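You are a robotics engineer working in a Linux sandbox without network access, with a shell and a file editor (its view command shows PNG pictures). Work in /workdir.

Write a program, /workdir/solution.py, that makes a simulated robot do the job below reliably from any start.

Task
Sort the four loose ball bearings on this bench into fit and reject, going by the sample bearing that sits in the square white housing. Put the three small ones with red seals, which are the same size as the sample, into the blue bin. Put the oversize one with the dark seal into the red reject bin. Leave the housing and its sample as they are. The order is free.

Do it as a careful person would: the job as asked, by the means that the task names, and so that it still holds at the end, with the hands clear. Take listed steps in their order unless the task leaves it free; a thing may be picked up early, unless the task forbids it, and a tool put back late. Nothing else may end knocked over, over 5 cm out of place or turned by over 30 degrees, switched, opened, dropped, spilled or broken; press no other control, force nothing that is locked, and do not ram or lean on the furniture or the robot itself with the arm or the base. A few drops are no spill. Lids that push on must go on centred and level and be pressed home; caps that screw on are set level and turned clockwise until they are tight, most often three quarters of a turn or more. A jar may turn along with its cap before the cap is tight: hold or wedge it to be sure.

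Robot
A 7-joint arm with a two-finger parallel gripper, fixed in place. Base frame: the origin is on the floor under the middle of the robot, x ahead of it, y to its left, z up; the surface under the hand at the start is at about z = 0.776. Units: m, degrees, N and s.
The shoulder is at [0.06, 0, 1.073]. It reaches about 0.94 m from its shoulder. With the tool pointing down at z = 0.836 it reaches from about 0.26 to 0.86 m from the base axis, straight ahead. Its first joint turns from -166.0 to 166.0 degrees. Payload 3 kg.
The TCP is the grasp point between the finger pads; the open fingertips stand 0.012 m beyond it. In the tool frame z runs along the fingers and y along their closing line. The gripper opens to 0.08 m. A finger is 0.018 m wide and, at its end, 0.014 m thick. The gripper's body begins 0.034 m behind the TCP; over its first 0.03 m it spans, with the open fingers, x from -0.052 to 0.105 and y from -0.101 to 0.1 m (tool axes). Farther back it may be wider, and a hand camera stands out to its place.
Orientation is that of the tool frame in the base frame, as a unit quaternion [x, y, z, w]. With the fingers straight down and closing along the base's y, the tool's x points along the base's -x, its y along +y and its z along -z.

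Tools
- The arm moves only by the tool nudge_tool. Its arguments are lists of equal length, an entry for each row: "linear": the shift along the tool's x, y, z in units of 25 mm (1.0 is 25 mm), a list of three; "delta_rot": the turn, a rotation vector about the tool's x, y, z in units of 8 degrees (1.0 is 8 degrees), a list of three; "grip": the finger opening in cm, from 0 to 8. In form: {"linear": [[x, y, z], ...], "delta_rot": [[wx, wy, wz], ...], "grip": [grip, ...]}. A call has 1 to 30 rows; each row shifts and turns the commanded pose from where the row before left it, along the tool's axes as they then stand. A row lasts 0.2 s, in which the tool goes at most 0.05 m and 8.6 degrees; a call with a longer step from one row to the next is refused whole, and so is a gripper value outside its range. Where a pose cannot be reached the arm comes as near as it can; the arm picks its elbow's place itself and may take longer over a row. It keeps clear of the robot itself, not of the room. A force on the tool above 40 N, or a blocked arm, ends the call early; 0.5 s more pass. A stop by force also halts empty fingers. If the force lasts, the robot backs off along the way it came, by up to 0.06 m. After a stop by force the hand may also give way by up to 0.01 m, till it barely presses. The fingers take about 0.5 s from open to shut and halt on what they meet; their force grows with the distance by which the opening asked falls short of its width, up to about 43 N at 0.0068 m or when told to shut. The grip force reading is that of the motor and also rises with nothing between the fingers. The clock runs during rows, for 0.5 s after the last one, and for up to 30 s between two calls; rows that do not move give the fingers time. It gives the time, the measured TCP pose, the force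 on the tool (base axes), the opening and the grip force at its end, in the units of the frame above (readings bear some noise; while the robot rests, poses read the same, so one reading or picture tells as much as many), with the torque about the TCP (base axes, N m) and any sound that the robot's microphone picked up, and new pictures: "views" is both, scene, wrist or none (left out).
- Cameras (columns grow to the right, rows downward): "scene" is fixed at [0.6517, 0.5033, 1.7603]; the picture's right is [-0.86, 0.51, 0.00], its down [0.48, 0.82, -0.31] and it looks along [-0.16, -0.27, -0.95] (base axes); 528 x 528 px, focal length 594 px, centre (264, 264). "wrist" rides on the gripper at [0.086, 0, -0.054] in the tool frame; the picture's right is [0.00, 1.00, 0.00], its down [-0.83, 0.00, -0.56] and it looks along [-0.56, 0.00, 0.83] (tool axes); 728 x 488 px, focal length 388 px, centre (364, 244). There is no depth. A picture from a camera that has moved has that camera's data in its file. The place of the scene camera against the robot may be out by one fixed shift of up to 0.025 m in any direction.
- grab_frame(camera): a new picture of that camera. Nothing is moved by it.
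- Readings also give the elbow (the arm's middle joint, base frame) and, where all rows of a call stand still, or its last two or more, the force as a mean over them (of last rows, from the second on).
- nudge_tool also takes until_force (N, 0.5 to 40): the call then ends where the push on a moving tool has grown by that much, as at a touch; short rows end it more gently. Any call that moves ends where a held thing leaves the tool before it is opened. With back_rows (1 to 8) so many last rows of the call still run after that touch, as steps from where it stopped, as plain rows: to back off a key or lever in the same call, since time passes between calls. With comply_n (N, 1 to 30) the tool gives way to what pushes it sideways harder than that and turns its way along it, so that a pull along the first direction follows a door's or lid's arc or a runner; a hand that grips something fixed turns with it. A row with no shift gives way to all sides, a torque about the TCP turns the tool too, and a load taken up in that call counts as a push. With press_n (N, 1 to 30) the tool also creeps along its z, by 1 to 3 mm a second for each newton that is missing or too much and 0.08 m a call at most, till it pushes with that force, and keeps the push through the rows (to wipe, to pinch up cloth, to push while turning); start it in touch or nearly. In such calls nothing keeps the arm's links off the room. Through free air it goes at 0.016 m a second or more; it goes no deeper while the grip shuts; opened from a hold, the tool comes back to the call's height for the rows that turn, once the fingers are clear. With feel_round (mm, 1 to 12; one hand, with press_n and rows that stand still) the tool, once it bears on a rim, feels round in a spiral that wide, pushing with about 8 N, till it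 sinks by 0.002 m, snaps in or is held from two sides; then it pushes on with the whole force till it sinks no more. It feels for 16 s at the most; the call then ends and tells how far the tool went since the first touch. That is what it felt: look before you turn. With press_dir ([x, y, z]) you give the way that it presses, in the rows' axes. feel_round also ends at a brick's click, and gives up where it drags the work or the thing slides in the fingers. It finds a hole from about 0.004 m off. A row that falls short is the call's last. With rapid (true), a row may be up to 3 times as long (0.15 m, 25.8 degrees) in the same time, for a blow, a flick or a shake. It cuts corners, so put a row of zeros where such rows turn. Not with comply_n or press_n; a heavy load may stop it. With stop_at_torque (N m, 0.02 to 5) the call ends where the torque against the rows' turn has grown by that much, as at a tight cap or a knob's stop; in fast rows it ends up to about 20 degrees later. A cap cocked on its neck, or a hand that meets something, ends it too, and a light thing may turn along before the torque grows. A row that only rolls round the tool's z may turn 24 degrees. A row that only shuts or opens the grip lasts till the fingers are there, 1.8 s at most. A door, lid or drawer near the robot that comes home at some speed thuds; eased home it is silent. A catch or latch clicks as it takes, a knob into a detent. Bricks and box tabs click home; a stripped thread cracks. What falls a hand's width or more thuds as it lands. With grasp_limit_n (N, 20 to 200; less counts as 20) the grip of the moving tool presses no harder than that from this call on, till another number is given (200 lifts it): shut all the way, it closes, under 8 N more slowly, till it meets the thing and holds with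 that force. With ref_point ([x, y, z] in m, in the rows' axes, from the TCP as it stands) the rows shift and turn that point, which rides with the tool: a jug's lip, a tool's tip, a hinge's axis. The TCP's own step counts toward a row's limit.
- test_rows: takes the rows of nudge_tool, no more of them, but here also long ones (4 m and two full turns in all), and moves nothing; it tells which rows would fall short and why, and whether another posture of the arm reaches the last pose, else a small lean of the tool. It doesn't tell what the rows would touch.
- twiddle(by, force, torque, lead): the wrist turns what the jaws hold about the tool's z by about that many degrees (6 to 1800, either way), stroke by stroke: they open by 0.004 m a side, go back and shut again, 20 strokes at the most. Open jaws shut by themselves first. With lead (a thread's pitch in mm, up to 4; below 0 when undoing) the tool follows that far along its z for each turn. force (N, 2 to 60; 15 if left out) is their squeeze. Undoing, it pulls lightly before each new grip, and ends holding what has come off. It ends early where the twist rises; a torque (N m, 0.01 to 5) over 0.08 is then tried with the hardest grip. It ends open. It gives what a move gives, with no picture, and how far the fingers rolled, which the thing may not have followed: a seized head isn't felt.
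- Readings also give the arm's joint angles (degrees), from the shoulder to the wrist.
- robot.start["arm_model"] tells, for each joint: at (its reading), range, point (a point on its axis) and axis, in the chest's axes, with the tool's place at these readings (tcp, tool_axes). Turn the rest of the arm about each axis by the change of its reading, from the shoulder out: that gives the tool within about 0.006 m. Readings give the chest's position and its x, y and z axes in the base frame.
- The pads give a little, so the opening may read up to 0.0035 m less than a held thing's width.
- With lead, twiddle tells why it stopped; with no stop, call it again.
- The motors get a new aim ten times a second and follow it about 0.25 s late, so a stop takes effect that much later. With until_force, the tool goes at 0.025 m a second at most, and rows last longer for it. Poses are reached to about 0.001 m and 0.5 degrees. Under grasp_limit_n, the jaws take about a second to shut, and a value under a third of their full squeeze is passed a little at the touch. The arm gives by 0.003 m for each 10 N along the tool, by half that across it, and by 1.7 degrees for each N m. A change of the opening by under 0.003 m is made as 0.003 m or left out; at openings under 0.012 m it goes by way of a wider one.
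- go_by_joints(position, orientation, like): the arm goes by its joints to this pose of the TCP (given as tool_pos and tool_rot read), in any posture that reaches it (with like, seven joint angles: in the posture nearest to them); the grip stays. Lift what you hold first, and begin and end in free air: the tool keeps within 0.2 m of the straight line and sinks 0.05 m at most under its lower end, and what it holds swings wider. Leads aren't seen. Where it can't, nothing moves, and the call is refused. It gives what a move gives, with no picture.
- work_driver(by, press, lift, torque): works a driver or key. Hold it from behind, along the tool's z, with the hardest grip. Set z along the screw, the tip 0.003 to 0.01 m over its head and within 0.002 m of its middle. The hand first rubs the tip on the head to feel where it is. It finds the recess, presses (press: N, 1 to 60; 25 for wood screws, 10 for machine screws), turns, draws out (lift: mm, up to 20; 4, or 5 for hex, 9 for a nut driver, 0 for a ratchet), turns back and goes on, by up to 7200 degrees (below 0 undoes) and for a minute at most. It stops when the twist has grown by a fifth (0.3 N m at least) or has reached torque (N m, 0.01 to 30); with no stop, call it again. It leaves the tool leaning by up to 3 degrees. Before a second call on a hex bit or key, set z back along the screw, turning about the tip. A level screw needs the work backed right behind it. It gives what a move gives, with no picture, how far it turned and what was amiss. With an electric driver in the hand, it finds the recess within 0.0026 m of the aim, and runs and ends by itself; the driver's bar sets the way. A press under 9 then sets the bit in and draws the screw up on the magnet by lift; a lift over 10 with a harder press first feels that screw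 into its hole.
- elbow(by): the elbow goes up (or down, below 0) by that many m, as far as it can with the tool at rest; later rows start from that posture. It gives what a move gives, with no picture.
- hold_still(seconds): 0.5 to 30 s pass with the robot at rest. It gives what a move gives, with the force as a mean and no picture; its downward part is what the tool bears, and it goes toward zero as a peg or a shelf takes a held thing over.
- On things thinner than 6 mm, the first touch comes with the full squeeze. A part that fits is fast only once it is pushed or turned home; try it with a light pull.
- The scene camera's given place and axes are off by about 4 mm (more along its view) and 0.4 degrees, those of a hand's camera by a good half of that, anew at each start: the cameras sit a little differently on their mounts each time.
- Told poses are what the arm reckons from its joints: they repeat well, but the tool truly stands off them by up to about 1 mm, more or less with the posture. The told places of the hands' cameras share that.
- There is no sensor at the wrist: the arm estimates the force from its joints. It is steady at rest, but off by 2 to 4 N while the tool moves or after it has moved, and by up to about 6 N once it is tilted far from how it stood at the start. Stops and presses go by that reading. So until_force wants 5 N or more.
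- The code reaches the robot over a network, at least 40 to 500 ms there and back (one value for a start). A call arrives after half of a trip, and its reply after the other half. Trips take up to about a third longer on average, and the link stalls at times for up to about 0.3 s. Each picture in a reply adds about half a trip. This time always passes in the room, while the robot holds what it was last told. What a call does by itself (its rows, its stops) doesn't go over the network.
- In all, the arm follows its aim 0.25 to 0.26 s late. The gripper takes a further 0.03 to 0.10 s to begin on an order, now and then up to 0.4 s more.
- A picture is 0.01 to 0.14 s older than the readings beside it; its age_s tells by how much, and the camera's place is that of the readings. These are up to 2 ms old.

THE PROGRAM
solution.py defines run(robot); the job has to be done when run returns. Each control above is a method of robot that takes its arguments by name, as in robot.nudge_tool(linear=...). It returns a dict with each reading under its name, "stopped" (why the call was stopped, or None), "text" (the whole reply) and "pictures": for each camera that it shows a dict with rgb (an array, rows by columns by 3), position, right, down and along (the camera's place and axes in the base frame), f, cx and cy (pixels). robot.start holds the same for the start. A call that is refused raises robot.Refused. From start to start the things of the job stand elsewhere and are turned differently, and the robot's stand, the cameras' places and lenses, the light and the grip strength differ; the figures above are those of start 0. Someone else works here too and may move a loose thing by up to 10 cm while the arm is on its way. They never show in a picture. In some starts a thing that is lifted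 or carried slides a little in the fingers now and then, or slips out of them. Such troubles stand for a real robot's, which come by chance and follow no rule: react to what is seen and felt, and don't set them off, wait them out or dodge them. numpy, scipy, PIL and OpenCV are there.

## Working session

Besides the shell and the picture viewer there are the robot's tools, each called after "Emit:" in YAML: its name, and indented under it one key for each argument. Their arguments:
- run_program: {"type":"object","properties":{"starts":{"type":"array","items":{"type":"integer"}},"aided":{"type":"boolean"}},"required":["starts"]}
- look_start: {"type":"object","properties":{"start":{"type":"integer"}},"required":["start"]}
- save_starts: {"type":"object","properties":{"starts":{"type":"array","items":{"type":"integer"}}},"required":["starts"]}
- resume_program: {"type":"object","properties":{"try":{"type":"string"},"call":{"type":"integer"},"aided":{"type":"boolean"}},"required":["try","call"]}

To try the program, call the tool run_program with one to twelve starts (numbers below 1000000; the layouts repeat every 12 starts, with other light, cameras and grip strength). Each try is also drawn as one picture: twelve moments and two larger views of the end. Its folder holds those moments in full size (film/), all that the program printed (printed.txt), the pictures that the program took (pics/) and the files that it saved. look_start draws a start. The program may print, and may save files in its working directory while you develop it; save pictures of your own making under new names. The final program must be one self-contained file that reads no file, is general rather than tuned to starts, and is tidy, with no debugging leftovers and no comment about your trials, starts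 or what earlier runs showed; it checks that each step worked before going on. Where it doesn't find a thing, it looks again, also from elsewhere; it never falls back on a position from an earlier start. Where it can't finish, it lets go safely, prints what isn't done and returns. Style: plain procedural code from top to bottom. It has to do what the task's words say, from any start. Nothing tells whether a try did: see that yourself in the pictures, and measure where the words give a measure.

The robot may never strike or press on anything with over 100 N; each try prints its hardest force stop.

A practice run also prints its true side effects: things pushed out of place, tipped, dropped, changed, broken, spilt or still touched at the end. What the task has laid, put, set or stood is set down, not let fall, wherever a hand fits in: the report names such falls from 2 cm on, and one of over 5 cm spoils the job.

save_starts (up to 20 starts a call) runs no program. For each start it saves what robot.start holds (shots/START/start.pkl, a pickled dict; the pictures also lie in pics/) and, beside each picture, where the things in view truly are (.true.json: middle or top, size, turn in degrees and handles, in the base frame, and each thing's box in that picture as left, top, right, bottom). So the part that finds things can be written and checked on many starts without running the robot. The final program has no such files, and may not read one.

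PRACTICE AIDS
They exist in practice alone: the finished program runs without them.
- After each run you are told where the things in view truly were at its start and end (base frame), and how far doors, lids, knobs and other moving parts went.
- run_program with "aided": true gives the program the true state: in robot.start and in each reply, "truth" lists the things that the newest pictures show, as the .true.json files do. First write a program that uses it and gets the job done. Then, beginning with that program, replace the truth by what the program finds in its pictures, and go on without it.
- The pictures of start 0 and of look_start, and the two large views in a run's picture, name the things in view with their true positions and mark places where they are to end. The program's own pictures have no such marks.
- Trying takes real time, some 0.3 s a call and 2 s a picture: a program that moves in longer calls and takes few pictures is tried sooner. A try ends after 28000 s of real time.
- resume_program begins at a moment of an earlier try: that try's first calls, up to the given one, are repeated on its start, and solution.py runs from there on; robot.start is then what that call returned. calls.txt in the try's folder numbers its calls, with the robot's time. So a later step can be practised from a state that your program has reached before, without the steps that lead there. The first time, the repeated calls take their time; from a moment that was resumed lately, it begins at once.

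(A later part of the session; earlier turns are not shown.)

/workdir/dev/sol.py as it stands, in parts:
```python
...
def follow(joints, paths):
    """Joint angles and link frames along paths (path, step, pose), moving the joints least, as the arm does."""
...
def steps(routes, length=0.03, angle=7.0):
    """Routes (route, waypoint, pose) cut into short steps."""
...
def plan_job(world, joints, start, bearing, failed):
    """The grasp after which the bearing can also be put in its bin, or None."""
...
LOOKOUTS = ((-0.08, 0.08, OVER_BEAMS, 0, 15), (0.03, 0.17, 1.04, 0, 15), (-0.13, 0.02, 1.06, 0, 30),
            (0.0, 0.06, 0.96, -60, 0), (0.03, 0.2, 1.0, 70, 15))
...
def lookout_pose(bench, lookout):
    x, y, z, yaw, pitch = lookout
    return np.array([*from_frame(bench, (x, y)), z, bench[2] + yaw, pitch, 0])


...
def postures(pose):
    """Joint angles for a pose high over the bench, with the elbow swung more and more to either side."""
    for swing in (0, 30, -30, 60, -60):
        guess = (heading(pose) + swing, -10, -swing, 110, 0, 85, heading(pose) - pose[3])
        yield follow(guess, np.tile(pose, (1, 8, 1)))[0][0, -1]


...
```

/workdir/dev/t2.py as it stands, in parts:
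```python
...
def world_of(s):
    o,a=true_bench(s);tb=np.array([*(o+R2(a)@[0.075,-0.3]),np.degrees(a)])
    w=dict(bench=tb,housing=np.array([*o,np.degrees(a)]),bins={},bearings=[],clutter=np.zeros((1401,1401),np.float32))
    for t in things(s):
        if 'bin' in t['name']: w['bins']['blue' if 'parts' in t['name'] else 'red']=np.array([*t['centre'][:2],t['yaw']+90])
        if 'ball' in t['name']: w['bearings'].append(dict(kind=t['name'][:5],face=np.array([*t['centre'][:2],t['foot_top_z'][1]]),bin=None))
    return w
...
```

Emit:
run_program:
  starts: [3,4,5,6,7,8,9,10,11]

```text
start 3: the program ran to its end; ended at 229 s after 88 calls; force stops 0; side effects: none; picture: runs/010_start3/film.png
truly, at the start (base frame, m): small ball bearing middle [0.327, 0.62, 0.783], turned -34.0 degrees; parts bin middle [0.111, 0.436, 0.81], turned -18.0 degrees; large ball bearing middle [0.375, 0.715, 0.784], turned 2.0 degrees; reject bin middle [0.278, 0.223, 0.806], turned 135.0 degrees; small ball bearing middle [0.331, 0.833, 0.783], turned -14.0 degrees; small ball bearing middle [0.274, 0.68, 0.783], turned 167.0 degrees; second bench front tapping arm power switch middle [0.458, 0.175, 1.19], turned to 0.0 degrees (shut 0.0, open 90.0); second bench front tapping arm housing middle [0.461, 0.33, 1.095], turned to 0.0 degrees (shut -110.0, open 110.0)
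truly, at the end (base frame, m): small ball bearing middle [0.105, 0.47, 0.786], turned -35.0 degrees; parts bin middle [0.111, 0.436, 0.81], turned -18.0 degrees; large ball bearing middle [0.27, 0.209, 0.787], turned -11.0 degrees; reject bin middle [0.278, 0.223, 0.806], turned 135.0 degrees; small ball bearing middle [0.161, 0.449, 0.786], turned -107.0 degrees; small ball bearing middle [0.112, 0.394, 0.786], turned 137.0 degrees; second bench front tapping arm elbow middle [0.472, 0.622, 1.24], turned to -0.0 degrees (shut -77.0, open 223.0); second bench front tapping arm housing middle [0.461, 0.33, 1.095], turned to 0.0 degrees (shut -110.0, open 110.0); second bench rear tapping arm power switch middle [-0.025, 0.681, 1.19], turned to 0.0 degrees (shut 0.0, open 90.0); second bench front tapping arm gas spring rod middle [0.57, 0.592, 1.285], turned to -0.0 degrees (shut -80.0, open 80.0); second bench front tapping arm power switch middle [0.458, 0.175, 1.19], turned to 0.0 degrees (shut 0.0, open 90.0)
truly, parts that move: second bench front tapping arm power switch turns from 0 (shut) to 90 (open) degrees: 0 at the start, 0 to 0 on the way, 0 at the end; second bench front tapping arm housing turns from -110 (shut) to 110 (open) degrees: 0 at the start, 0 to 0 on the way, 0 at the end; second bench front tapping arm elbow turns from -77 (shut) to 223 (open) degrees: -0 at the start, -0 to -0 on the way, -0 at the end; second bench rear tapping arm power switch turns from 0 (shut) to 90 (open) degrees: 0 at the start, 0 to 0 on the way, 0 at the end; second bench front tapping arm gas spring rod turns from -80 (shut) to 80 (open) degrees: -0 at the start, -0 to -0 on the way, -0 at the end; first housing bearing slides from 0 (shut) to 12 (open) mm: 0 at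 the start, 0 to 0 on the way, 0 at the end; second bench rear tapping arm housing turns from -110 (shut) to 110 (open) degrees: 0 at the start, 0 to 0 on the way, 0 at the end; second bench right drawer slides from 0 (shut) to 380 (open) mm: 0 at the start, 0 to 0 on the way, 0 at the end
Done: 3 of 3 small in the blue bin.
Done: 1 of 1 large in the red bin.

start 4: the program ran to its end; ended at 179 s after 67 calls; force stops 0; side effects: none; picture: runs/010_start4/film.png
truly, at the start (base frame, m): small ball bearing middle [0.471, 0.493, 0.783], turned 176.0 degrees; parts bin middle [0.328, 0.293, 0.81], turned 129.0 degrees; large ball bearing middle [0.521, 0.587, 0.784], turned -177.0 degrees; reject bin middle [0.574, 0.194, 0.806], turned -154.0 degrees; small ball bearing middle [0.437, 0.703, 0.783], turned -26.0 degrees; small ball bearing middle [0.402, 0.629, 0.783], turned 24.0 degrees; second bench front tapping arm housing middle [0.602, 0.259, 1.095], turned to 0.0 degrees (shut -110.0, open 110.0); second bench front tapping arm power switch middle [0.6, 0.104, 1.19], turned to 0.0 degrees (shut 0.0, open 90.0); second bench front tapping arm elbow middle [0.613, 0.551, 1.24], turned to -0.0 degrees (shut -77.0, open 223.0)
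truly, at the end (base frame, m): small ball bearing middle [0.307, 0.276, 0.786], turned 146.0 degrees; parts bin middle [0.328, 0.293, 0.81], turned 129.0 degrees; large ball bearing middle [0.571, 0.188, 0.787], turned -171.0 degrees; reject bin middle [0.574, 0.194, 0.806], turned -154.0 degrees; small ball bearing middle [0.378, 0.294, 0.786], turned 33.0 degrees; small ball bearing middle [0.341, 0.341, 0.786], turned -46.0 degrees; second bench front tapping arm elbow middle [0.613, 0.551, 1.24], turned to -0.0 degrees (shut -77.0, open 223.0); second bench front tapping arm housing middle [0.602, 0.259, 1.095], turned to 0.0 degrees (shut -110.0, open 110.0); second bench front tapping arm power switch middle [0.6, 0.104, 1.19], turned to 0.0 degrees (shut 0.0, open 90.0)
truly, parts that move: second bench front tapping arm housing turns from -110 (shut) to 110 (open) degrees: 0 at the start, 0 to 0 on the way, 0 at the end; second bench front tapping arm power switch turns from 0 (shut) to 90 (open) degrees: 0 at the start, 0 to 0 on the way, 0 at the end; second bench front tapping arm elbow turns from -77 (shut) to 223 (open) degrees: -0 at the start, -0 to -0 on the way, -0 at the end; second bench rear tapping arm housing turns from -110 (shut) to 110 (open) degrees: 0 at the start, 0 to 0 on the way, 0 at the end; first housing bearing slides from 0 (shut) to 12 (open) mm: 0 at the start, 0 to 0 on the way, 0 at the end
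Done: 3 of 3 small in the blue bin.
Done: 1 of 1 large in the red bin.

start 5: the program ran to its end; ended at 237 s after 90 calls; force stops 0; side effects: none; picture: runs/010_start5/film.png
truly, at the start (base frame, m): small ball bearing middle [0.499, 0.479, 0.783], turned 70.0 degrees; parts bin middle [0.313, 0.334, 0.81], turned -158.0 degrees; large ball bearing middle [0.578, 0.619, 0.784], turned -140.0 degrees; reject bin middle [0.453, 0.124, 0.806], turned 4.0 degrees; small ball bearing middle [0.407, 0.689, 0.783], turned 163.0 degrees; small ball bearing middle [0.441, 0.537, 0.783], turned 60.0 degrees; second bench front tapping arm housing middle [0.602, 0.259, 1.095], turned to 0.0 degrees (shut -110.0, open 110.0); second bench front tapping arm elbow middle [0.613, 0.551, 1.24], turned to -0.0 degrees (shut -77.0, open 223.0); bearing housing middle [0.226, 0.552, 0.788], turned 45.0 degrees; second bench rear tapping arm housing middle [0.154, 0.761, 1.095], turned to 0.0 degrees (shut -110.0, open 110.0); second bench front tapping arm power switch middle [0.6, 0.104, 1.19], turned to 0.0 degrees (shut 0.0, open 90.0); shop rag middle [0.636, 0.461, 0.788], its own corners [[0.612, 0.534, 0.793], [0.702, 0.505, 0.777], [0.624, 0.408, 0.777], [0.568, 0.421, 0.777]], 36% lying open; second bench front tapping arm gas spring rod middle [0.712, 0.522, 1.285], turned to -0.0 degrees (shut -80.0, open 80.0); gas spring middle [0.289, 0.756, 0.787], turned 47.0 degrees
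truly, at the end (base frame, m): small ball bearing middle [0.309, 0.302, 0.786], turned 65.0 degrees; parts bin middle [0.313, 0.334, 0.81], turned -157.0 degrees; large ball bearing middle [0.454, 0.107, 0.787], turned -161.0 degrees; reject bin middle [0.453, 0.124, 0.806], turned 4.0 degrees; small ball bearing middle [0.37, 0.316, 0.786], turned 162.0 degrees; small ball bearing middle [0.315, 0.366, 0.786], turned 50.0 degrees; second bench front tapping arm elbow middle [0.613, 0.551, 1.24], turned to -0.0 degrees (shut -77.0, open 223.0); second bench front tapping arm housing middle [0.602, 0.259, 1.095], turned to 0.0 degrees (shut -110.0, open 110.0); second bench front tapping arm gas spring rod middle [0.712, 0.522, 1.285], turned to -0.0 degrees (shut -80.0, open 80.0); second bench front tapping arm power switch middle [0.6, 0.104, 1.19], turned to 0.0 degrees (shut 0.0, open 90.0)
truly, parts that move: second bench front tapping arm housing turns from -110 (shut) to 110 (open) degrees: 0 at the start, 0 to 0 on the way, 0 at the end; second bench front tapping arm elbow turns from -77 (shut) to 223 (open) degrees: -0 at the start, -0 to -0 on the way, -0 at the end; second bench rear tapping arm housing turns from -110 (shut) to 110 (open) degrees: 0 at the start, 0 to 0 on the way, 0 at the end; second bench front tapping arm power switch turns from 0 (shut) to 90 (open) degrees: 0 at the start, 0 to 0 on the way, 0 at the end; second bench front tapping arm gas spring rod turns from -80 (shut) to 80 (open) degrees: -0 at the start, -0 to -0 on the way, -0 at the end; first housing bearing slides from 0 (shut) to 12 (open) mm: 0 at the start, 0 to 0 on the way, 0 at the end; second bench right drawer slides from 0 (shut) to 380 (open) mm: 0 at the start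, 0 to 0 on the way, 0 at the end; second bench right door latch turns from 0 (shut) to 90 (open) degrees: 0 at the start, 0 to 0 on the way, 0 at the end
Done: 3 of 3 small in the blue bin.
Done: 1 of 1 large in the red bin.

start 6: the program ran to its end; ended at 183 s after 65 calls; force stops 0; side effects: none; picture: runs/010_start6/film.png
truly, at the start (base frame, m): small ball bearing middle [0.528, 0.494, 0.783], turned 65.0 degrees; parts bin middle [0.385, 0.338, 0.81], turned -141.0 degrees; large ball bearing middle [0.552, 0.614, 0.784], turned 86.0 degrees; reject bin middle [0.544, 0.153, 0.806], turned 147.0 degrees; small ball bearing middle [0.431, 0.699, 0.783], turned 78.0 degrees; small ball bearing middle [0.428, 0.528, 0.783], turned -51.0 degrees; first housing bearing middle [0.262, 0.516, 0.805], slid to 0.0 (shut 0.0, open 0.012); bearing housing middle [0.262, 0.516, 0.788], turned 45.0 degrees; second bench rear tapping arm housing middle [0.189, 0.725, 1.095], turned to 0.0 degrees (shut -110.0, open 110.0)
truly, at the end (base frame, m): small ball bearing middle [0.398, 0.295, 0.786], turned 73.0 degrees; parts bin middle [0.385, 0.338, 0.81], turned -141.0 degrees; large ball bearing middle [0.535, 0.14, 0.787], turned 57.0 degrees; reject bin middle [0.544, 0.153, 0.806], turned 147.0 degrees; small ball bearing middle [0.435, 0.346, 0.786], turned 46.0 degrees; small ball bearing middle [0.359, 0.368, 0.786], turned -40.0 degrees; second bench front tapping arm elbow middle [0.648, 0.516, 1.24], turned to -0.0 degrees (shut -77.0, open 223.0); second bench front tapping arm housing middle [0.637, 0.224, 1.095], turned to 0.0 degrees (shut -110.0, open 110.0); second bench front tapping arm gas spring rod middle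 [0.747, 0.486, 1.285], turned to -0.0 degrees (shut -80.0, open 80.0); second bench front tapping arm power switch middle [0.635, 0.069, 1.19], turned to 0.0 degrees (shut 0.0, open 90.0)
truly, parts that move: first housing bearing slides from 0 (shut) to 12 (open) mm: 0 at the start, 0 to 0 on the way, 0 at the end; second bench rear tapping arm housing turns from -110 (shut) to 110 (open) degrees: 0 at the start, 0 to 0 on the way, 0 at the end; second bench front tapping arm elbow turns from -77 (shut) to 223 (open) degrees: -0 at the start, -0 to -0 on the way, -0 at the end; second bench front tapping arm housing turns from -110 (shut) to 110 (open) degrees: 0 at the start, 0 to 0 on the way, 0 at the end; second bench front tapping arm gas spring rod turns from -80 (shut) to 80 (open) degrees: -0 at the start, -0 to -0 on the way, -0 at the end; second bench front tapping arm power switch turns from 0 (shut) to 90 (open) degrees: 0 at the start, 0 to 0 on the way, 0 at the end
Done: 3 of 3 small in the blue bin.
Done: 1 of 1 large in the red bin.

start 7: the program ran to its end; ended at 166 s after 64 calls; force stops 0; side effects: none; picture: runs/010_start7/film.png
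truly, at the start (base frame, m): small ball bearing middle [0.484, 0.462, 0.783], turned -117.0 degrees; parts bin middle [0.315, 0.302, 0.81], turned 160.0 degrees; large ball bearing middle [0.507, 0.647, 0.784], turned 110.0 degrees; reject bin middle [0.473, 0.114, 0.806], turned -126.0 degrees; small ball bearing middle [0.346, 0.691, 0.783], turned 105.0 degrees; small ball bearing middle [0.404, 0.575, 0.783], turned -2.0 degrees; second bench front tapping arm power switch middle [0.6, 0.104, 1.19], turned to 0.0 degrees (shut 0.0, open 90.0); second bench front tapping arm housing middle [0.602, 0.259, 1.095], turned to 0.0 degrees (shut -110.0, open 110.0)
truly, at the end (base frame, m): small ball bearing middle [0.304, 0.277, 0.786], turned -127.0 degrees; parts bin middle [0.315, 0.302, 0.81], turned 160.0 degrees; large ball bearing middle [0.488, 0.101, 0.787], turned 120.0 degrees; reject bin middle [0.473, 0.114, 0.806], turned -126.0 degrees; small ball bearing middle [0.357, 0.328, 0.786], turned 83.0 degrees; small ball bearing middle [0.3, 0.35, 0.786], turned -37.0 degrees; second bench front tapping arm elbow middle [0.613, 0.551, 1.24], turned to -0.0 degrees (shut -77.0, open 223.0); second bench front tapping arm housing middle [0.602, 0.259, 1.095], turned to 0.0 degrees (shut -110.0, open 110.0); second bench rear tapping arm power switch middle [0.116, 0.61, 1.19], turned to 0.0 degrees (shut 0.0, open 90.0); second bench front tapping arm power switch middle [0.6, 0.104, 1.19], turned to 0.0 degrees (shut 0.0, open 90.0)
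truly, parts that move: second bench front tapping arm power switch turns from 0 (shut) to 90 (open) degrees: 0 at the start, 0 to 0 on the way, 0 at the end; second bench front tapping arm housing turns from -110 (shut) to 110 (open) degrees: 0 at the start, 0 to 0 on the way, 0 at the end; second bench front tapping arm elbow turns from -77 (shut) to 223 (open) degrees: -0 at the start, -0 to -0 on the way, -0 at the end; second bench rear tapping arm power switch turns from 0 (shut) to 90 (open) degrees: 0 at the start, 0 to 0 on the way, 0 at the end; first housing bearing slides from 0 (shut) to 12 (open) mm: 0 at the start, 0 to 0 on the way, 0 at the end; second bench rear tapping arm housing turns from -110 (shut) to 110 (open) degrees: 0 at the start, 0 to 0 on the way, 0 at the end
Done: 3 of 3 small in the blue bin.
Done: 1 of 1 large in the red bin.

start 8: the program ran to its end; ended at 173 s after 65 calls; force stops 0; side effects: none; picture: runs/010_start8/film.png
truly, at the start (base frame, m): small ball bearing middle [0.483, 0.44, 0.783], turned -37.0 degrees; parts bin middle [0.263, 0.353, 0.81], turned 101.0 degrees; large ball bearing middle [0.546, 0.652, 0.784], turned 77.0 degrees; reject bin middle [0.414, 0.152, 0.806], turned -160.0 degrees; small ball bearing middle [0.334, 0.69, 0.783], turned -49.0 degrees; small ball bearing middle [0.393, 0.595, 0.783], turned -95.0 degrees; second bench rear tapping arm power switch middle [0.116, 0.61, 1.19], turned to 0.0 degrees (shut 0.0, open 90.0); first housing bearing middle [0.226, 0.551, 0.805], slid to 0.0 (shut 0.0, open 0.012); bearing housing middle [0.226, 0.551, 0.788], turned 45.0 degrees; second bench rear tapping arm housing middle [0.154, 0.761, 1.095], turned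 to 0.0 degrees (shut -110.0, open 110.0)
truly, at the end (base frame, m): small ball bearing middle [0.238, 0.349, 0.786], turned 29.0 degrees; parts bin middle [0.263, 0.354, 0.81], turned 101.0 degrees; large ball bearing middle [0.41, 0.162, 0.787], turned 109.0 degrees; reject bin middle [0.414, 0.152, 0.806], turned -160.0 degrees; small ball bearing middle [0.299, 0.391, 0.786], turned -82.0 degrees; small ball bearing middle [0.308, 0.332, 0.786], turned -59.0 degrees; second bench front tapping arm elbow middle [0.613, 0.551, 1.24], turned to -0.0 degrees (shut -77.0, open 223.0); second bench front tapping arm housing middle [0.602, 0.259, 1.095], turned to 0.0 degrees (shut -110.0, open 110.0); second bench rear tapping arm power switch middle [0.116, 0.61, 1.19], turned to 0.0 degrees (shut 0.0, open 90.0); second bench front tapping arm power switch middle [0.6, 0.104, 1.19], turned to 0.0 degrees (shut 0.0, open 90.0)
truly, parts that move: second bench rear tapping arm power switch turns from 0 (shut) to 90 (open) degrees: 0 at the start, 0 to 0 on the way, 0 at the end; first housing bearing slides from 0 (shut) to 12 (open) mm: 0 at the start, 0 to 0 on the way, 0 at the end; second bench rear tapping arm housing turns from -110 (shut) to 110 (open) degrees: 0 at the start, 0 to 0 on the way, 0 at the end; second bench front tapping arm elbow turns from -77 (shut) to 223 (open) degrees: -0 at the start, -0 to -0 on the way, -0 at the end; second bench front tapping arm housing turns from -110 (shut) to 110 (open) degrees: 0 at the start, 0 to 0 on the way, 0 at the end; second bench front tapping arm power switch turns from 0 (shut) to 90 (open) degrees: 0 at the start, 0 to 0 on the way, 0 at the end; second bench right drawer slides from 0 (shut) to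 380 (open) mm: 0 at the start, 0 to 0 on the way, 0 at the end
Done: 3 of 3 small in the blue bin.
Done: 1 of 1 large in the red bin.

start 9: the program ran to its end; ended at 234 s after 83 calls; force stops 0; side effects: none; picture: runs/010_start9/film.png
truly, at the start (base frame, m): small ball bearing middle [0.634, -0.005, 0.783], turned 32.0 degrees; parts bin middle [0.413, -0.009, 0.81], turned -93.0 degrees; large ball bearing middle [0.82, 0.07, 0.784], turned 120.0 degrees; reject bin middle [0.467, -0.202, 0.806], turned 52.0 degrees; small ball bearing middle [0.772, 0.261, 0.783], turned 117.0 degrees; small ball bearing middle [0.697, 0.183, 0.783], turned 171.0 degrees; second bench front tapping arm housing middle [0.609, -0.242, 1.095], turned to 0.0 degrees (shut -110.0, open 110.0); second bench front tapping arm power switch middle [0.498, -0.35, 1.19], turned to 0.0 degrees (shut 0.0, open 90.0); second bench front tapping arm elbow middle [0.823, -0.044, 1.24], turned to -0.0 degrees (shut -77.0, open 223.0); second bench front tapping arm gas spring rod middle [0.872, -0.134, 1.285], turned to -0.0 degrees (shut -80.0, open 80.0); shop rag middle [0.776, -0.123, 0.788], its own corners [[0.811, -0.055, 0.793], [0.853, -0.139, 0.777], [0.73, -0.153, 0.777], [0.7, -0.104, 0.777]], 36% lying open
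truly, at the end (base frame, m): small ball bearing middle [0.387, -0.006, 0.786], turned -28.0 degrees; parts bin middle [0.413, -0.009, 0.81], turned -93.0 degrees; large ball bearing middle [0.456, -0.196, 0.787], turned 72.0 degrees; reject bin middle [0.467, -0.202, 0.806], turned 52.0 degrees; small ball bearing middle [0.454, 0.021, 0.786], turned 109.0 degrees; small ball bearing middle [0.451, -0.042, 0.786], turned -117.0 degrees; second bench front tapping arm elbow middle [0.823, -0.044, 1.24], turned to -0.0 degrees (shut -77.0, open 223.0); second bench front tapping arm housing middle [0.609, -0.242, 1.095], turned to 0.0 degrees (shut -110.0, open 110.0); second bench rear tapping arm power switch middle [0.514, 0.349, 1.19], turned to 0.0 degrees (shut 0.0, open 90.0); second bench front tapping arm gas spring rod middle [0.872, -0.134, 1.285], turned to -0.0 degrees (shut -80.0, open 80.0); second bench front tapping arm power switch middle [0.498, -0.35, 1.19], turned to 0.0 degrees (shut 0.0, open 90.0)
truly, parts that move: second bench front tapping arm housing turns from -110 (shut) to 110 (open) degrees: 0 at the start, 0 to 0 on the way, 0 at the end; second bench front tapping arm power switch turns from 0 (shut) to 90 (open) degrees: 0 at the start, 0 to 0 on the way, 0 at the end; second bench front tapping arm elbow turns from -77 (shut) to 223 (open) degrees: -0 at the start, -0 to -0 on the way, -0 at the end; second bench front tapping arm gas spring rod turns from -80 (shut) to 80 (open) degrees: -0 at the start, -0 to -0 on the way, -0 at the end; second bench rear tapping arm power switch turns from 0 (shut) to 90 (open) degrees: 0 at the start, 0 to 0 on the way, 0 at the end; first housing bearing slides from 0 (shut) to 12 (open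) mm: 0 at the start, 0 to 0 on the way, 0 at the end; second bench rear tapping arm housing turns from -110 (shut) to 110 (open) degrees: 0 at the start, 0 to 0 on the way, 0 at the end
Done: 3 of 3 small in the blue bin.
Done: 1 of 1 large in the red bin.

start 10: the program ran to its end; ended at 161 s after 62 calls; force stops 0; side effects: none; picture: runs/010_start10/film.png
truly, at the start (base frame, m): small ball bearing middle [0.521, 0.407, 0.783], turned 150.0 degrees; parts bin middle [0.306, 0.269, 0.81], turned -124.0 degrees; large ball bearing middle [0.571, 0.543, 0.784], turned 79.0 degrees; reject bin middle [0.569, 0.15, 0.806], turned 136.0 degrees; small ball bearing middle [0.553, 0.684, 0.783], turned -4.0 degrees; small ball bearing middle [0.448, 0.52, 0.783], turned -86.0 degrees; second bench front tapping arm housing middle [0.638, 0.224, 1.095], turned to 0.0 degrees (shut -110.0, open 110.0); second bench front tapping arm power switch middle [0.635, 0.069, 1.19], turned to 0.0 degrees (shut 0.0, open 90.0); second bench front tapping arm elbow middle [0.648, 0.515, 1.24], turned to -0.0 degrees (shut -77.0, open 223.0); second bench rear tapping arm power switch middle [0.152, 0.575, 1.19], turned to 0.0 degrees (shut 0.0, open 90.0); first housing bearing middle [0.262, 0.516, 0.805], slid to 0.0 (shut 0.0, open 0.012); second bench front tapping arm gas spring rod middle [0.747, 0.486, 1.285], turned to -0.0 degrees (shut -80.0, open 80.0); bearing housing middle [0.262, 0.516, 0.788], turned 45.0 degrees
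truly, at the end (base frame, m): small ball bearing middle [0.323, 0.223, 0.786], turned 170.0 degrees; parts bin middle [0.306, 0.269, 0.81], turned -124.0 degrees; large ball bearing middle [0.581, 0.156, 0.787], turned 75.0 degrees; reject bin middle [0.569, 0.15, 0.806], turned 136.0 degrees; small ball bearing middle [0.345, 0.277, 0.786], turned 32.0 degrees; small ball bearing middle [0.282, 0.283, 0.786], turned -66.0 degrees; second bench front tapping arm elbow middle [0.648, 0.515, 1.24], turned to -0.0 degrees (shut -77.0, open 223.0); second bench front tapping arm housing middle [0.638, 0.224, 1.095], turned to 0.0 degrees (shut -110.0, open 110.0); second bench rear tapping arm power switch middle [0.152, 0.575, 1.19], turned to 0.0 degrees (shut 0.0, open 90.0); second bench front tapping arm gas spring rod middle [0.747, 0.486, 1.285], turned to -0.0 degrees (shut -80.0, open 80.0); second bench front tapping arm power switch middle [0.635, 0.069, 1.19], turned to 0.0 degrees (shut 0.0, open 90.0)
truly, parts that move: second bench front tapping arm housing turns from -110 (shut) to 110 (open) degrees: 0 at the start, 0 to 0 on the way, 0 at the end; second bench front tapping arm power switch turns from 0 (shut) to 90 (open) degrees: 0 at the start, 0 to 0 on the way, 0 at the end; second bench front tapping arm elbow turns from -77 (shut) to 223 (open) degrees: -0 at the start, -0 to -0 on the way, -0 at the end; second bench rear tapping arm power switch turns from 0 (shut) to 90 (open) degrees: 0 at the start, 0 to 0 on the way, 0 at the end; first housing bearing slides from 0 (shut) to 12 (open) mm: 0 at the start, 0 to 0 on the way, 0 at the end; second bench front tapping arm gas spring rod turns from -80 (shut) to 80 (open) degrees: -0 at the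 start, -0 to -0 on the way, -0 at the end; second bench rear tapping arm housing turns from -110 (shut) to 110 (open) degrees: 0 at the start, 0 to 0 on the way, 0 at the end; second bench right drawer slides from 0 (shut) to 380 (open) mm: 0 at the start, 0 to 0 on the way, 0 at the end
Done: 3 of 3 small in the blue bin.
Done: 1 of 1 large in the red bin.

start 11: the program ran to its end; ended at 222 s after 81 calls; force stops 0; side effects: none; picture: runs/010_start11/film.png
truly, at the start (base frame, m): small ball bearing middle [0.711, 0.05, 0.783], turned -32.0 degrees; parts bin middle [0.485, 0.075, 0.81], turned 106.0 degrees; large ball bearing middle [0.801, 0.074, 0.784], turned 91.0 degrees; reject bin middle [0.627, -0.198, 0.806], turned 177.0 degrees; small ball bearing middle [0.86, 0.23, 0.783], turned -52.0 degrees; small ball bearing middle [0.775, 0.19, 0.783], turned 44.0 degrees; second bench front tapping arm housing middle [0.659, -0.242, 1.095], turned to 0.0 degrees (shut -110.0, open 110.0); second bench front tapping arm power switch middle [0.548, -0.35, 1.19], turned to 0.0 degrees (shut 0.0, open 90.0); second bench rear tapping arm power switch middle [0.564, 0.349, 1.19], turned to 0.0 degrees (shut 0.0, open 90.0); first housing bearing middle [0.6, 0.23, 0.805], slid to 0.0 (shut 0.0, open 0.012); second bench front tapping arm elbow middle [0.873, -0.044, 1.24], turned to -0.0 degrees (shut -77.0, open 223.0); bearing housing middle [0.6, 0.23, 0.788], turned 0.0 degrees
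truly, at the end (base frame, m): small ball bearing middle [0.506, 0.098, 0.786], turned -88.0 degrees; parts bin middle [0.485, 0.075, 0.81], turned 106.0 degrees; large ball bearing middle [0.626, -0.209, 0.787], turned 79.0 degrees; reject bin middle [0.627, -0.198, 0.806], turned 177.0 degrees; small ball bearing middle [0.536, 0.045, 0.786], turned 37.0 degrees; small ball bearing middle [0.464, 0.054, 0.786], turned 74.0 degrees; second bench front tapping arm elbow middle [0.873, -0.044, 1.24], turned to -0.0 degrees (shut -77.0, open 223.0); second bench front tapping arm housing middle [0.659, -0.242, 1.095], turned to 0.0 degrees (shut -110.0, open 110.0); second bench rear tapping arm power switch middle [0.564, 0.349, 1.19], turned to 0.0 degrees (shut 0.0, open 90.0)
truly, parts that move: second bench front tapping arm housing turns from -110 (shut) to 110 (open) degrees: 0 at the start, 0 to 0 on the way, 0 at the end; second bench front tapping arm power switch turns from 0 (shut) to 90 (open) degrees: 0 at the start, 0 to 0 on the way, 0 at the end; second bench rear tapping arm power switch turns from 0 (shut) to 90 (open) degrees: 0 at the start, 0 to 0 on the way, 0 at the end; first housing bearing slides from 0 (shut) to 12 (open) mm: 0 at the start, 0 to 0 on the way, 0 at the end; second bench front tapping arm elbow turns from -77 (shut) to 223 (open) degrees: -0 at the start, -0 to -0 on the way, -0 at the end; second bench rear tapping arm housing turns from -110 (shut) to 110 (open) degrees: 0 at the start, 0 to 0 on the way, 0 at the end
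Done: 3 of 3 small in the blue bin.
Done: 1 of 1 large in the red bin.
```

```bash
cd /workdir/dev; python3 rep.py $(ls ../runs | tail -1 | cut -c1-3)
```

```text
010_start3 picks 6 slips 1 empty 1 grasp c [2, 2, 2, 5, 15, 16] falls [6, 9, 15, 10] looks 0000000
     3   at [ 0.3 -1.   0.5 -0.1 -0.4  0.2] [-18.   1.  19.  -0. -22.   1.  13.]
     9   at [-0.3  0.8  0.9 -0.2 -0.1 -0. ] [-20.   2.  20.  -1. -22.   2.  15.]
     17   at [-0.1 -0.5 -0.8 -0.2  0.  -0.4] [-15.   2.  18.  -1. -20.   2.  11.]
     25   at [-0.1  0.1 -0.5  0.   0.2 -0.3] [ -7.   1.  14.  -2. -15.   2.   5.]
     33   at [-0.5 -0.2  0.3 -0.1  0.3  0.1] [ -3.   2.   7.  -1. -10.   2.   4.]
010_start4 picks 4 slips 0 empty 0 grasp c [2, 2, 5, 3] falls [7, 8, 22, 7] looks 00020
     19   at [-0.5  0.2  0.2  0.1  0.   0.1] [ 7.  1. -9.  1. 12. -1. -6.]
     22   bin [-5.4  1.2  0.3] [0.61 0.01]
     24   no travel plan [ 0.38  0.39  1.25 45.22 15.    0.  ]
     28   at [ 0.1  0.   0.3 -0.2 -0.1  0.1] [  9.   1. -15.   0.  17.   0.  -6.]
010_start5 picks 6 slips 0 empty 1 grasp c [7, 2, 2, 2, 13, 2] falls [7, 10, 10, 13, 11] looks 0000000
     11   at [ 0.4 -0.   0.2  0.1  0.1 -0.2] [ 15.   2. -17.  -1.  18.   2. -11.]
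     17   at [ 0.1 -0.3  0.6  0.3 -0.2  0.2] [ 12.   0. -13.   0.  14.  -0. -10.]
     25   at [ 0.4 -0.3  0.3 -0.3  0.1  0. ] [ 5. -1. -8.  1.  9. -0. -4.]
     28   bin None [0.28 0.  ]
     29   PUT BACK
010_start6 picks 4 slips 0 empty 0 grasp c [2, 5, 3, 4] falls [7, 8, 8, 14] looks 00000
     3   at [-0.  -0.5  1.   0.   0.1  0.3] [ 11.   0. -11.   0.  13.   0.  -8.]
     19   at [-0.  -0.8 -0.2  0.2 -0.  -0. ] [ 5. -1. -9.  1. 10. -1. -5.]
     27   at [-0.2 -0.2 -0.5 -0.   0.   0.2] [  6.   0. -11.   1.  13.  -1.  -5.]
010_start7 picks 4 slips 0 empty 0 grasp c [3, 2, 6, 4] falls [7, 9, 7, 12] looks 00000
     3   at [ 0.4 -0.1  0.2 -0.   0.   0.3] [-13.   0.  13.   0. -16.   1.  10.]
     11   at [0.1 0.3 0.2 0.4 0.3 0.2] [-8.  0.  9. -0. -9.  1.  5.]
     19   at [ 0.  -0.6  0.4  0.2 -0.2 -0.1] [ -7.   2.  11.   0. -12.   2.   5.]
010_start8 picks 4 slips 0 empty 0 grasp c [3, 2, 6, 7] falls [7, 9, 8, 9] looks 00000
     3   at [-0.3  0.2 -0.3 -0.   0.   0. ] [ 10.   1. -10.   0.  13.   0.  -9.]
010_start9 picks 6 slips 2 empty 0 grasp c [2, 3, 3, 2, 6, 5] falls [7, 7, 8, 9, 11] looks 0000000
     11   at [-0.6 -0.2  0.4 -0.   0.2  0.3] [ 11.   0. -13.  -0.  13.   1.  -8.]
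     17   at [-0.1 -0.4  0.6  0.1 -0.1  0.1] [  9.  -0. -10.   0.  10.   0.  -6.]
     24   at [ 0.1 -0.3 -0.2 -0.1 -0.3 -0.2] [ 8. -0. -9.  0.  9. -1. -6.]
     40   at [-0.1 -0.6  0.1  0.2 -0.1  0.3] [-5. -1.  8.  1. -9. -0.  3.]
010_start10 picks 4 slips 0 empty 0 grasp c [4, 2, 9, 9] falls [8, 7, 15, 12] looks 00000
010_start11 picks 6 slips 2 empty 0 grasp c [2, 2, 2, 6, 7, 2] falls [8, 7, 18, 9, 8] looks 0000000
```

```bash
cd /workdir; sed -n 18,27p runs/010_start4/log.txt | cut -c1-250; sed -n 24,31p runs/010_start5/log.txt | cut -c1-200; ls runs/010_start5/pics | grep png | tr '\n' ' '; cd dev; cat > t6.py <<'E'
from lib import *
import sol
from t2 import world_of
np.set_printoptions(suppress=True,linewidth=200,precision=1)
for s in (3,5):
    w=world_of(s);p=sol.lookout_pose(w['bench'],sol.LOOKOUTS[0]);b=w['bearings'][0]
    q=next(sol.postures(p));j=sol.plan_job(w,q,p,b,[])
    for d in (0,3,6,-6):
        q2=sol.follow(q+np.array([d,0,-d,0,0,0,0]),np.tile(p,(1,5,1)))[0][0,-1]
        print(s,q2,sol.follow(q2,sol.steps(j['route'][None]))[0][0,-1],sol.follow(q2,sol.steps(j['route'][None],0.005,1))[0][0,-1])
E
python3 t6.py
```

```text
pick large [  0.518   0.611   0.793  10.    -15.      0.   ] cost 5 4
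  close [-2.4 -0.5] dz -0.3 c 0.81
  at [-0.5  0.2  0.2  0.1  0.   0.1] [ 7.  1. -9.  1. 12. -1. -6.]
  width 0.0191
  place [  0.58    0.21    0.818 -10.    -30.      0.   ] cost 30 fall 22 3
  bin [-5.4  1.2  0.3] [0.61 0.01]
  lowered [-0.5  0.1  0.5 -0.1 -0.  -0. ] 0.0191
  no travel plan [ 0.38  0.39  1.25 45.22 15.    0.  ]
survey t138 2 4 [('s', None, 0.438, 0.702), ('s', 'blue', 0.308, 0.274), ('s', 'blue', 0.342, 0.34), ('l', 'red', 0.574, 0.186)] {'blue': [0.329, 0.291, 39.567], 'red': [0.576, 0.192, 116.327]}
pick small [ 0.438  0.702  0.792 50.    -5.     0.   ] cost 3 3
pick small [ 0.405  0.692  0.791 50.     0.     0.   ] cost 2 3
  close [ 1.2 -3.3] dz 0.9 c 0.82
  at [ 0.4 -0.3  0.3 -0.3  0.1  0. ] [ 5. -1. -8.  1.  9. -0. -4.]
  width 0.0458
  place [  0.365   0.317   0.804  40.     -6.    -10.   ] cost 10 fall 10 3
  bin None [0.28 0.  ]
  PUT BACK
  lowered [-0.1 -0.4  0.3  0.1 -0.3  0.1] 0.0454
000_scene.png 000_wrist.png 003_wrist.png 004_wrist.png 008_wrist.png 016_wrist.png 024_wrist.png 028_wrist.png 037_wrist.png 041_wrist.png 049_wrist.png 057_wrist.png 061_wrist.png 069_wrist.png 077_wrist.png 083_wrist.png 090_wrist.png 098_wrist.png 101_wrist.png 108_wrist.png 114_wrist.png 3 [ 68.5  -1.3  -1.9  91.7   5.6 103.6  22.3] [70.7 44.3 -4.4 96.3  4.8 39.5 53.8] [70.8 44.3 -4.6 96.3  5.  39.6 53.7]
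3 [ 71.6  -1.3  -4.9  91.7   5.5 103.6  22.3] [72.6 44.4 -6.6 96.3  7.2 39.7 52.4] [72.8 44.4 -6.7 96.3  7.4 39.7 52.3]
3 [ 74.6  -1.4  -7.9  91.7   5.5 103.6  22.4] [74.6 44.6 -8.8 96.2  9.6 39.9 50.9] [74.7 44.6 -8.9 96.2  9.7 39.9 50.9]
3 [ 62.5  -1.3   4.   91.7   5.7 103.6  22.2] [66.7 44.2 -0.1 96.4  0.1 39.4 56.7] [67.  44.2 -0.3 96.4  0.3 39.4 56.5]
5 [ 50.7   1.4  -0.5  88.1   1.4 105.4   5.4] [ 59.3  38.7 -12.3 113.5 -22.   14.1  61.4] [ 59.9  38.7 -12.8 113.6 -21.1  13.9  60.7]
5 [ 53.7   1.4  -3.5  88.1   1.5 105.4   5.4] [ 61.1  38.9 -13.9 113.8 -18.9  13.7  59.2] [ 61.6  39.  -14.3 113.8 -18.   13.6  58.5]
5 [ 56.7   1.4  -6.5  88.1   1.5 105.4   5.3] [ 62.9  39.2 -15.4 114.  -15.7  13.4  56.9] [ 63.3  39.2 -15.8 114.  -14.8  13.3  56.3]
5 [ 44.8   1.4   5.6  88.1   1.3 105.4   5.6] [ 55.5  38.4  -8.9 113.  -28.2  15.   65.7] [ 56.2  38.4  -9.5 113.1 -27.1  14.8  65. ]
```

```bash
cd /workdir; grep -c go_by runs/010_start*/calls.txt; head -12 runs/010_start3/calls.txt; ls runs/010_start3; python3 - <<'E'
from PIL import Image
import numpy as np
F=['010_start5/pics/069','010_start4/pics/'+sorted(__import__('os').listdir('runs/010_start4/pics'))[::2][11][:3]]
print(F)
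I=[np.array(Image.open(f'runs/{f}_wrist.png').convert('RGB')) for f in F]
Image.fromarray(np.hstack(I)).save('/tmp/m.png')
E
```

```text
runs/010_start10/calls.txt:1
runs/010_start11/calls.txt:3
runs/010_start3/calls.txt:6
runs/010_start4/calls.txt:3
runs/010_start5/calls.txt:4
runs/010_start6/calls.txt:4
runs/010_start7/calls.txt:4
runs/010_start8/calls.txt:3
runs/010_start9/calls.txt:4
1 1.9 s nudge_tool
2 4.7 s nudge_tool
3 4.8 s grab_frame
4 6.0 s nudge_tool
5 6.1 s grab_frame
6 14.8 s go_by_joints
7 18.2 s nudge_tool
8 18.3 s grab_frame
9 19.8 s nudge_tool
10 24.0 s nudge_tool
11 25.2 s nudge_tool
12 26.4 s nudge_tool
calls.txt
film
film.png
log.txt
pics
printed.txt
solution.py
['010_start5/pics/069', '010_start4/pics/059']
```

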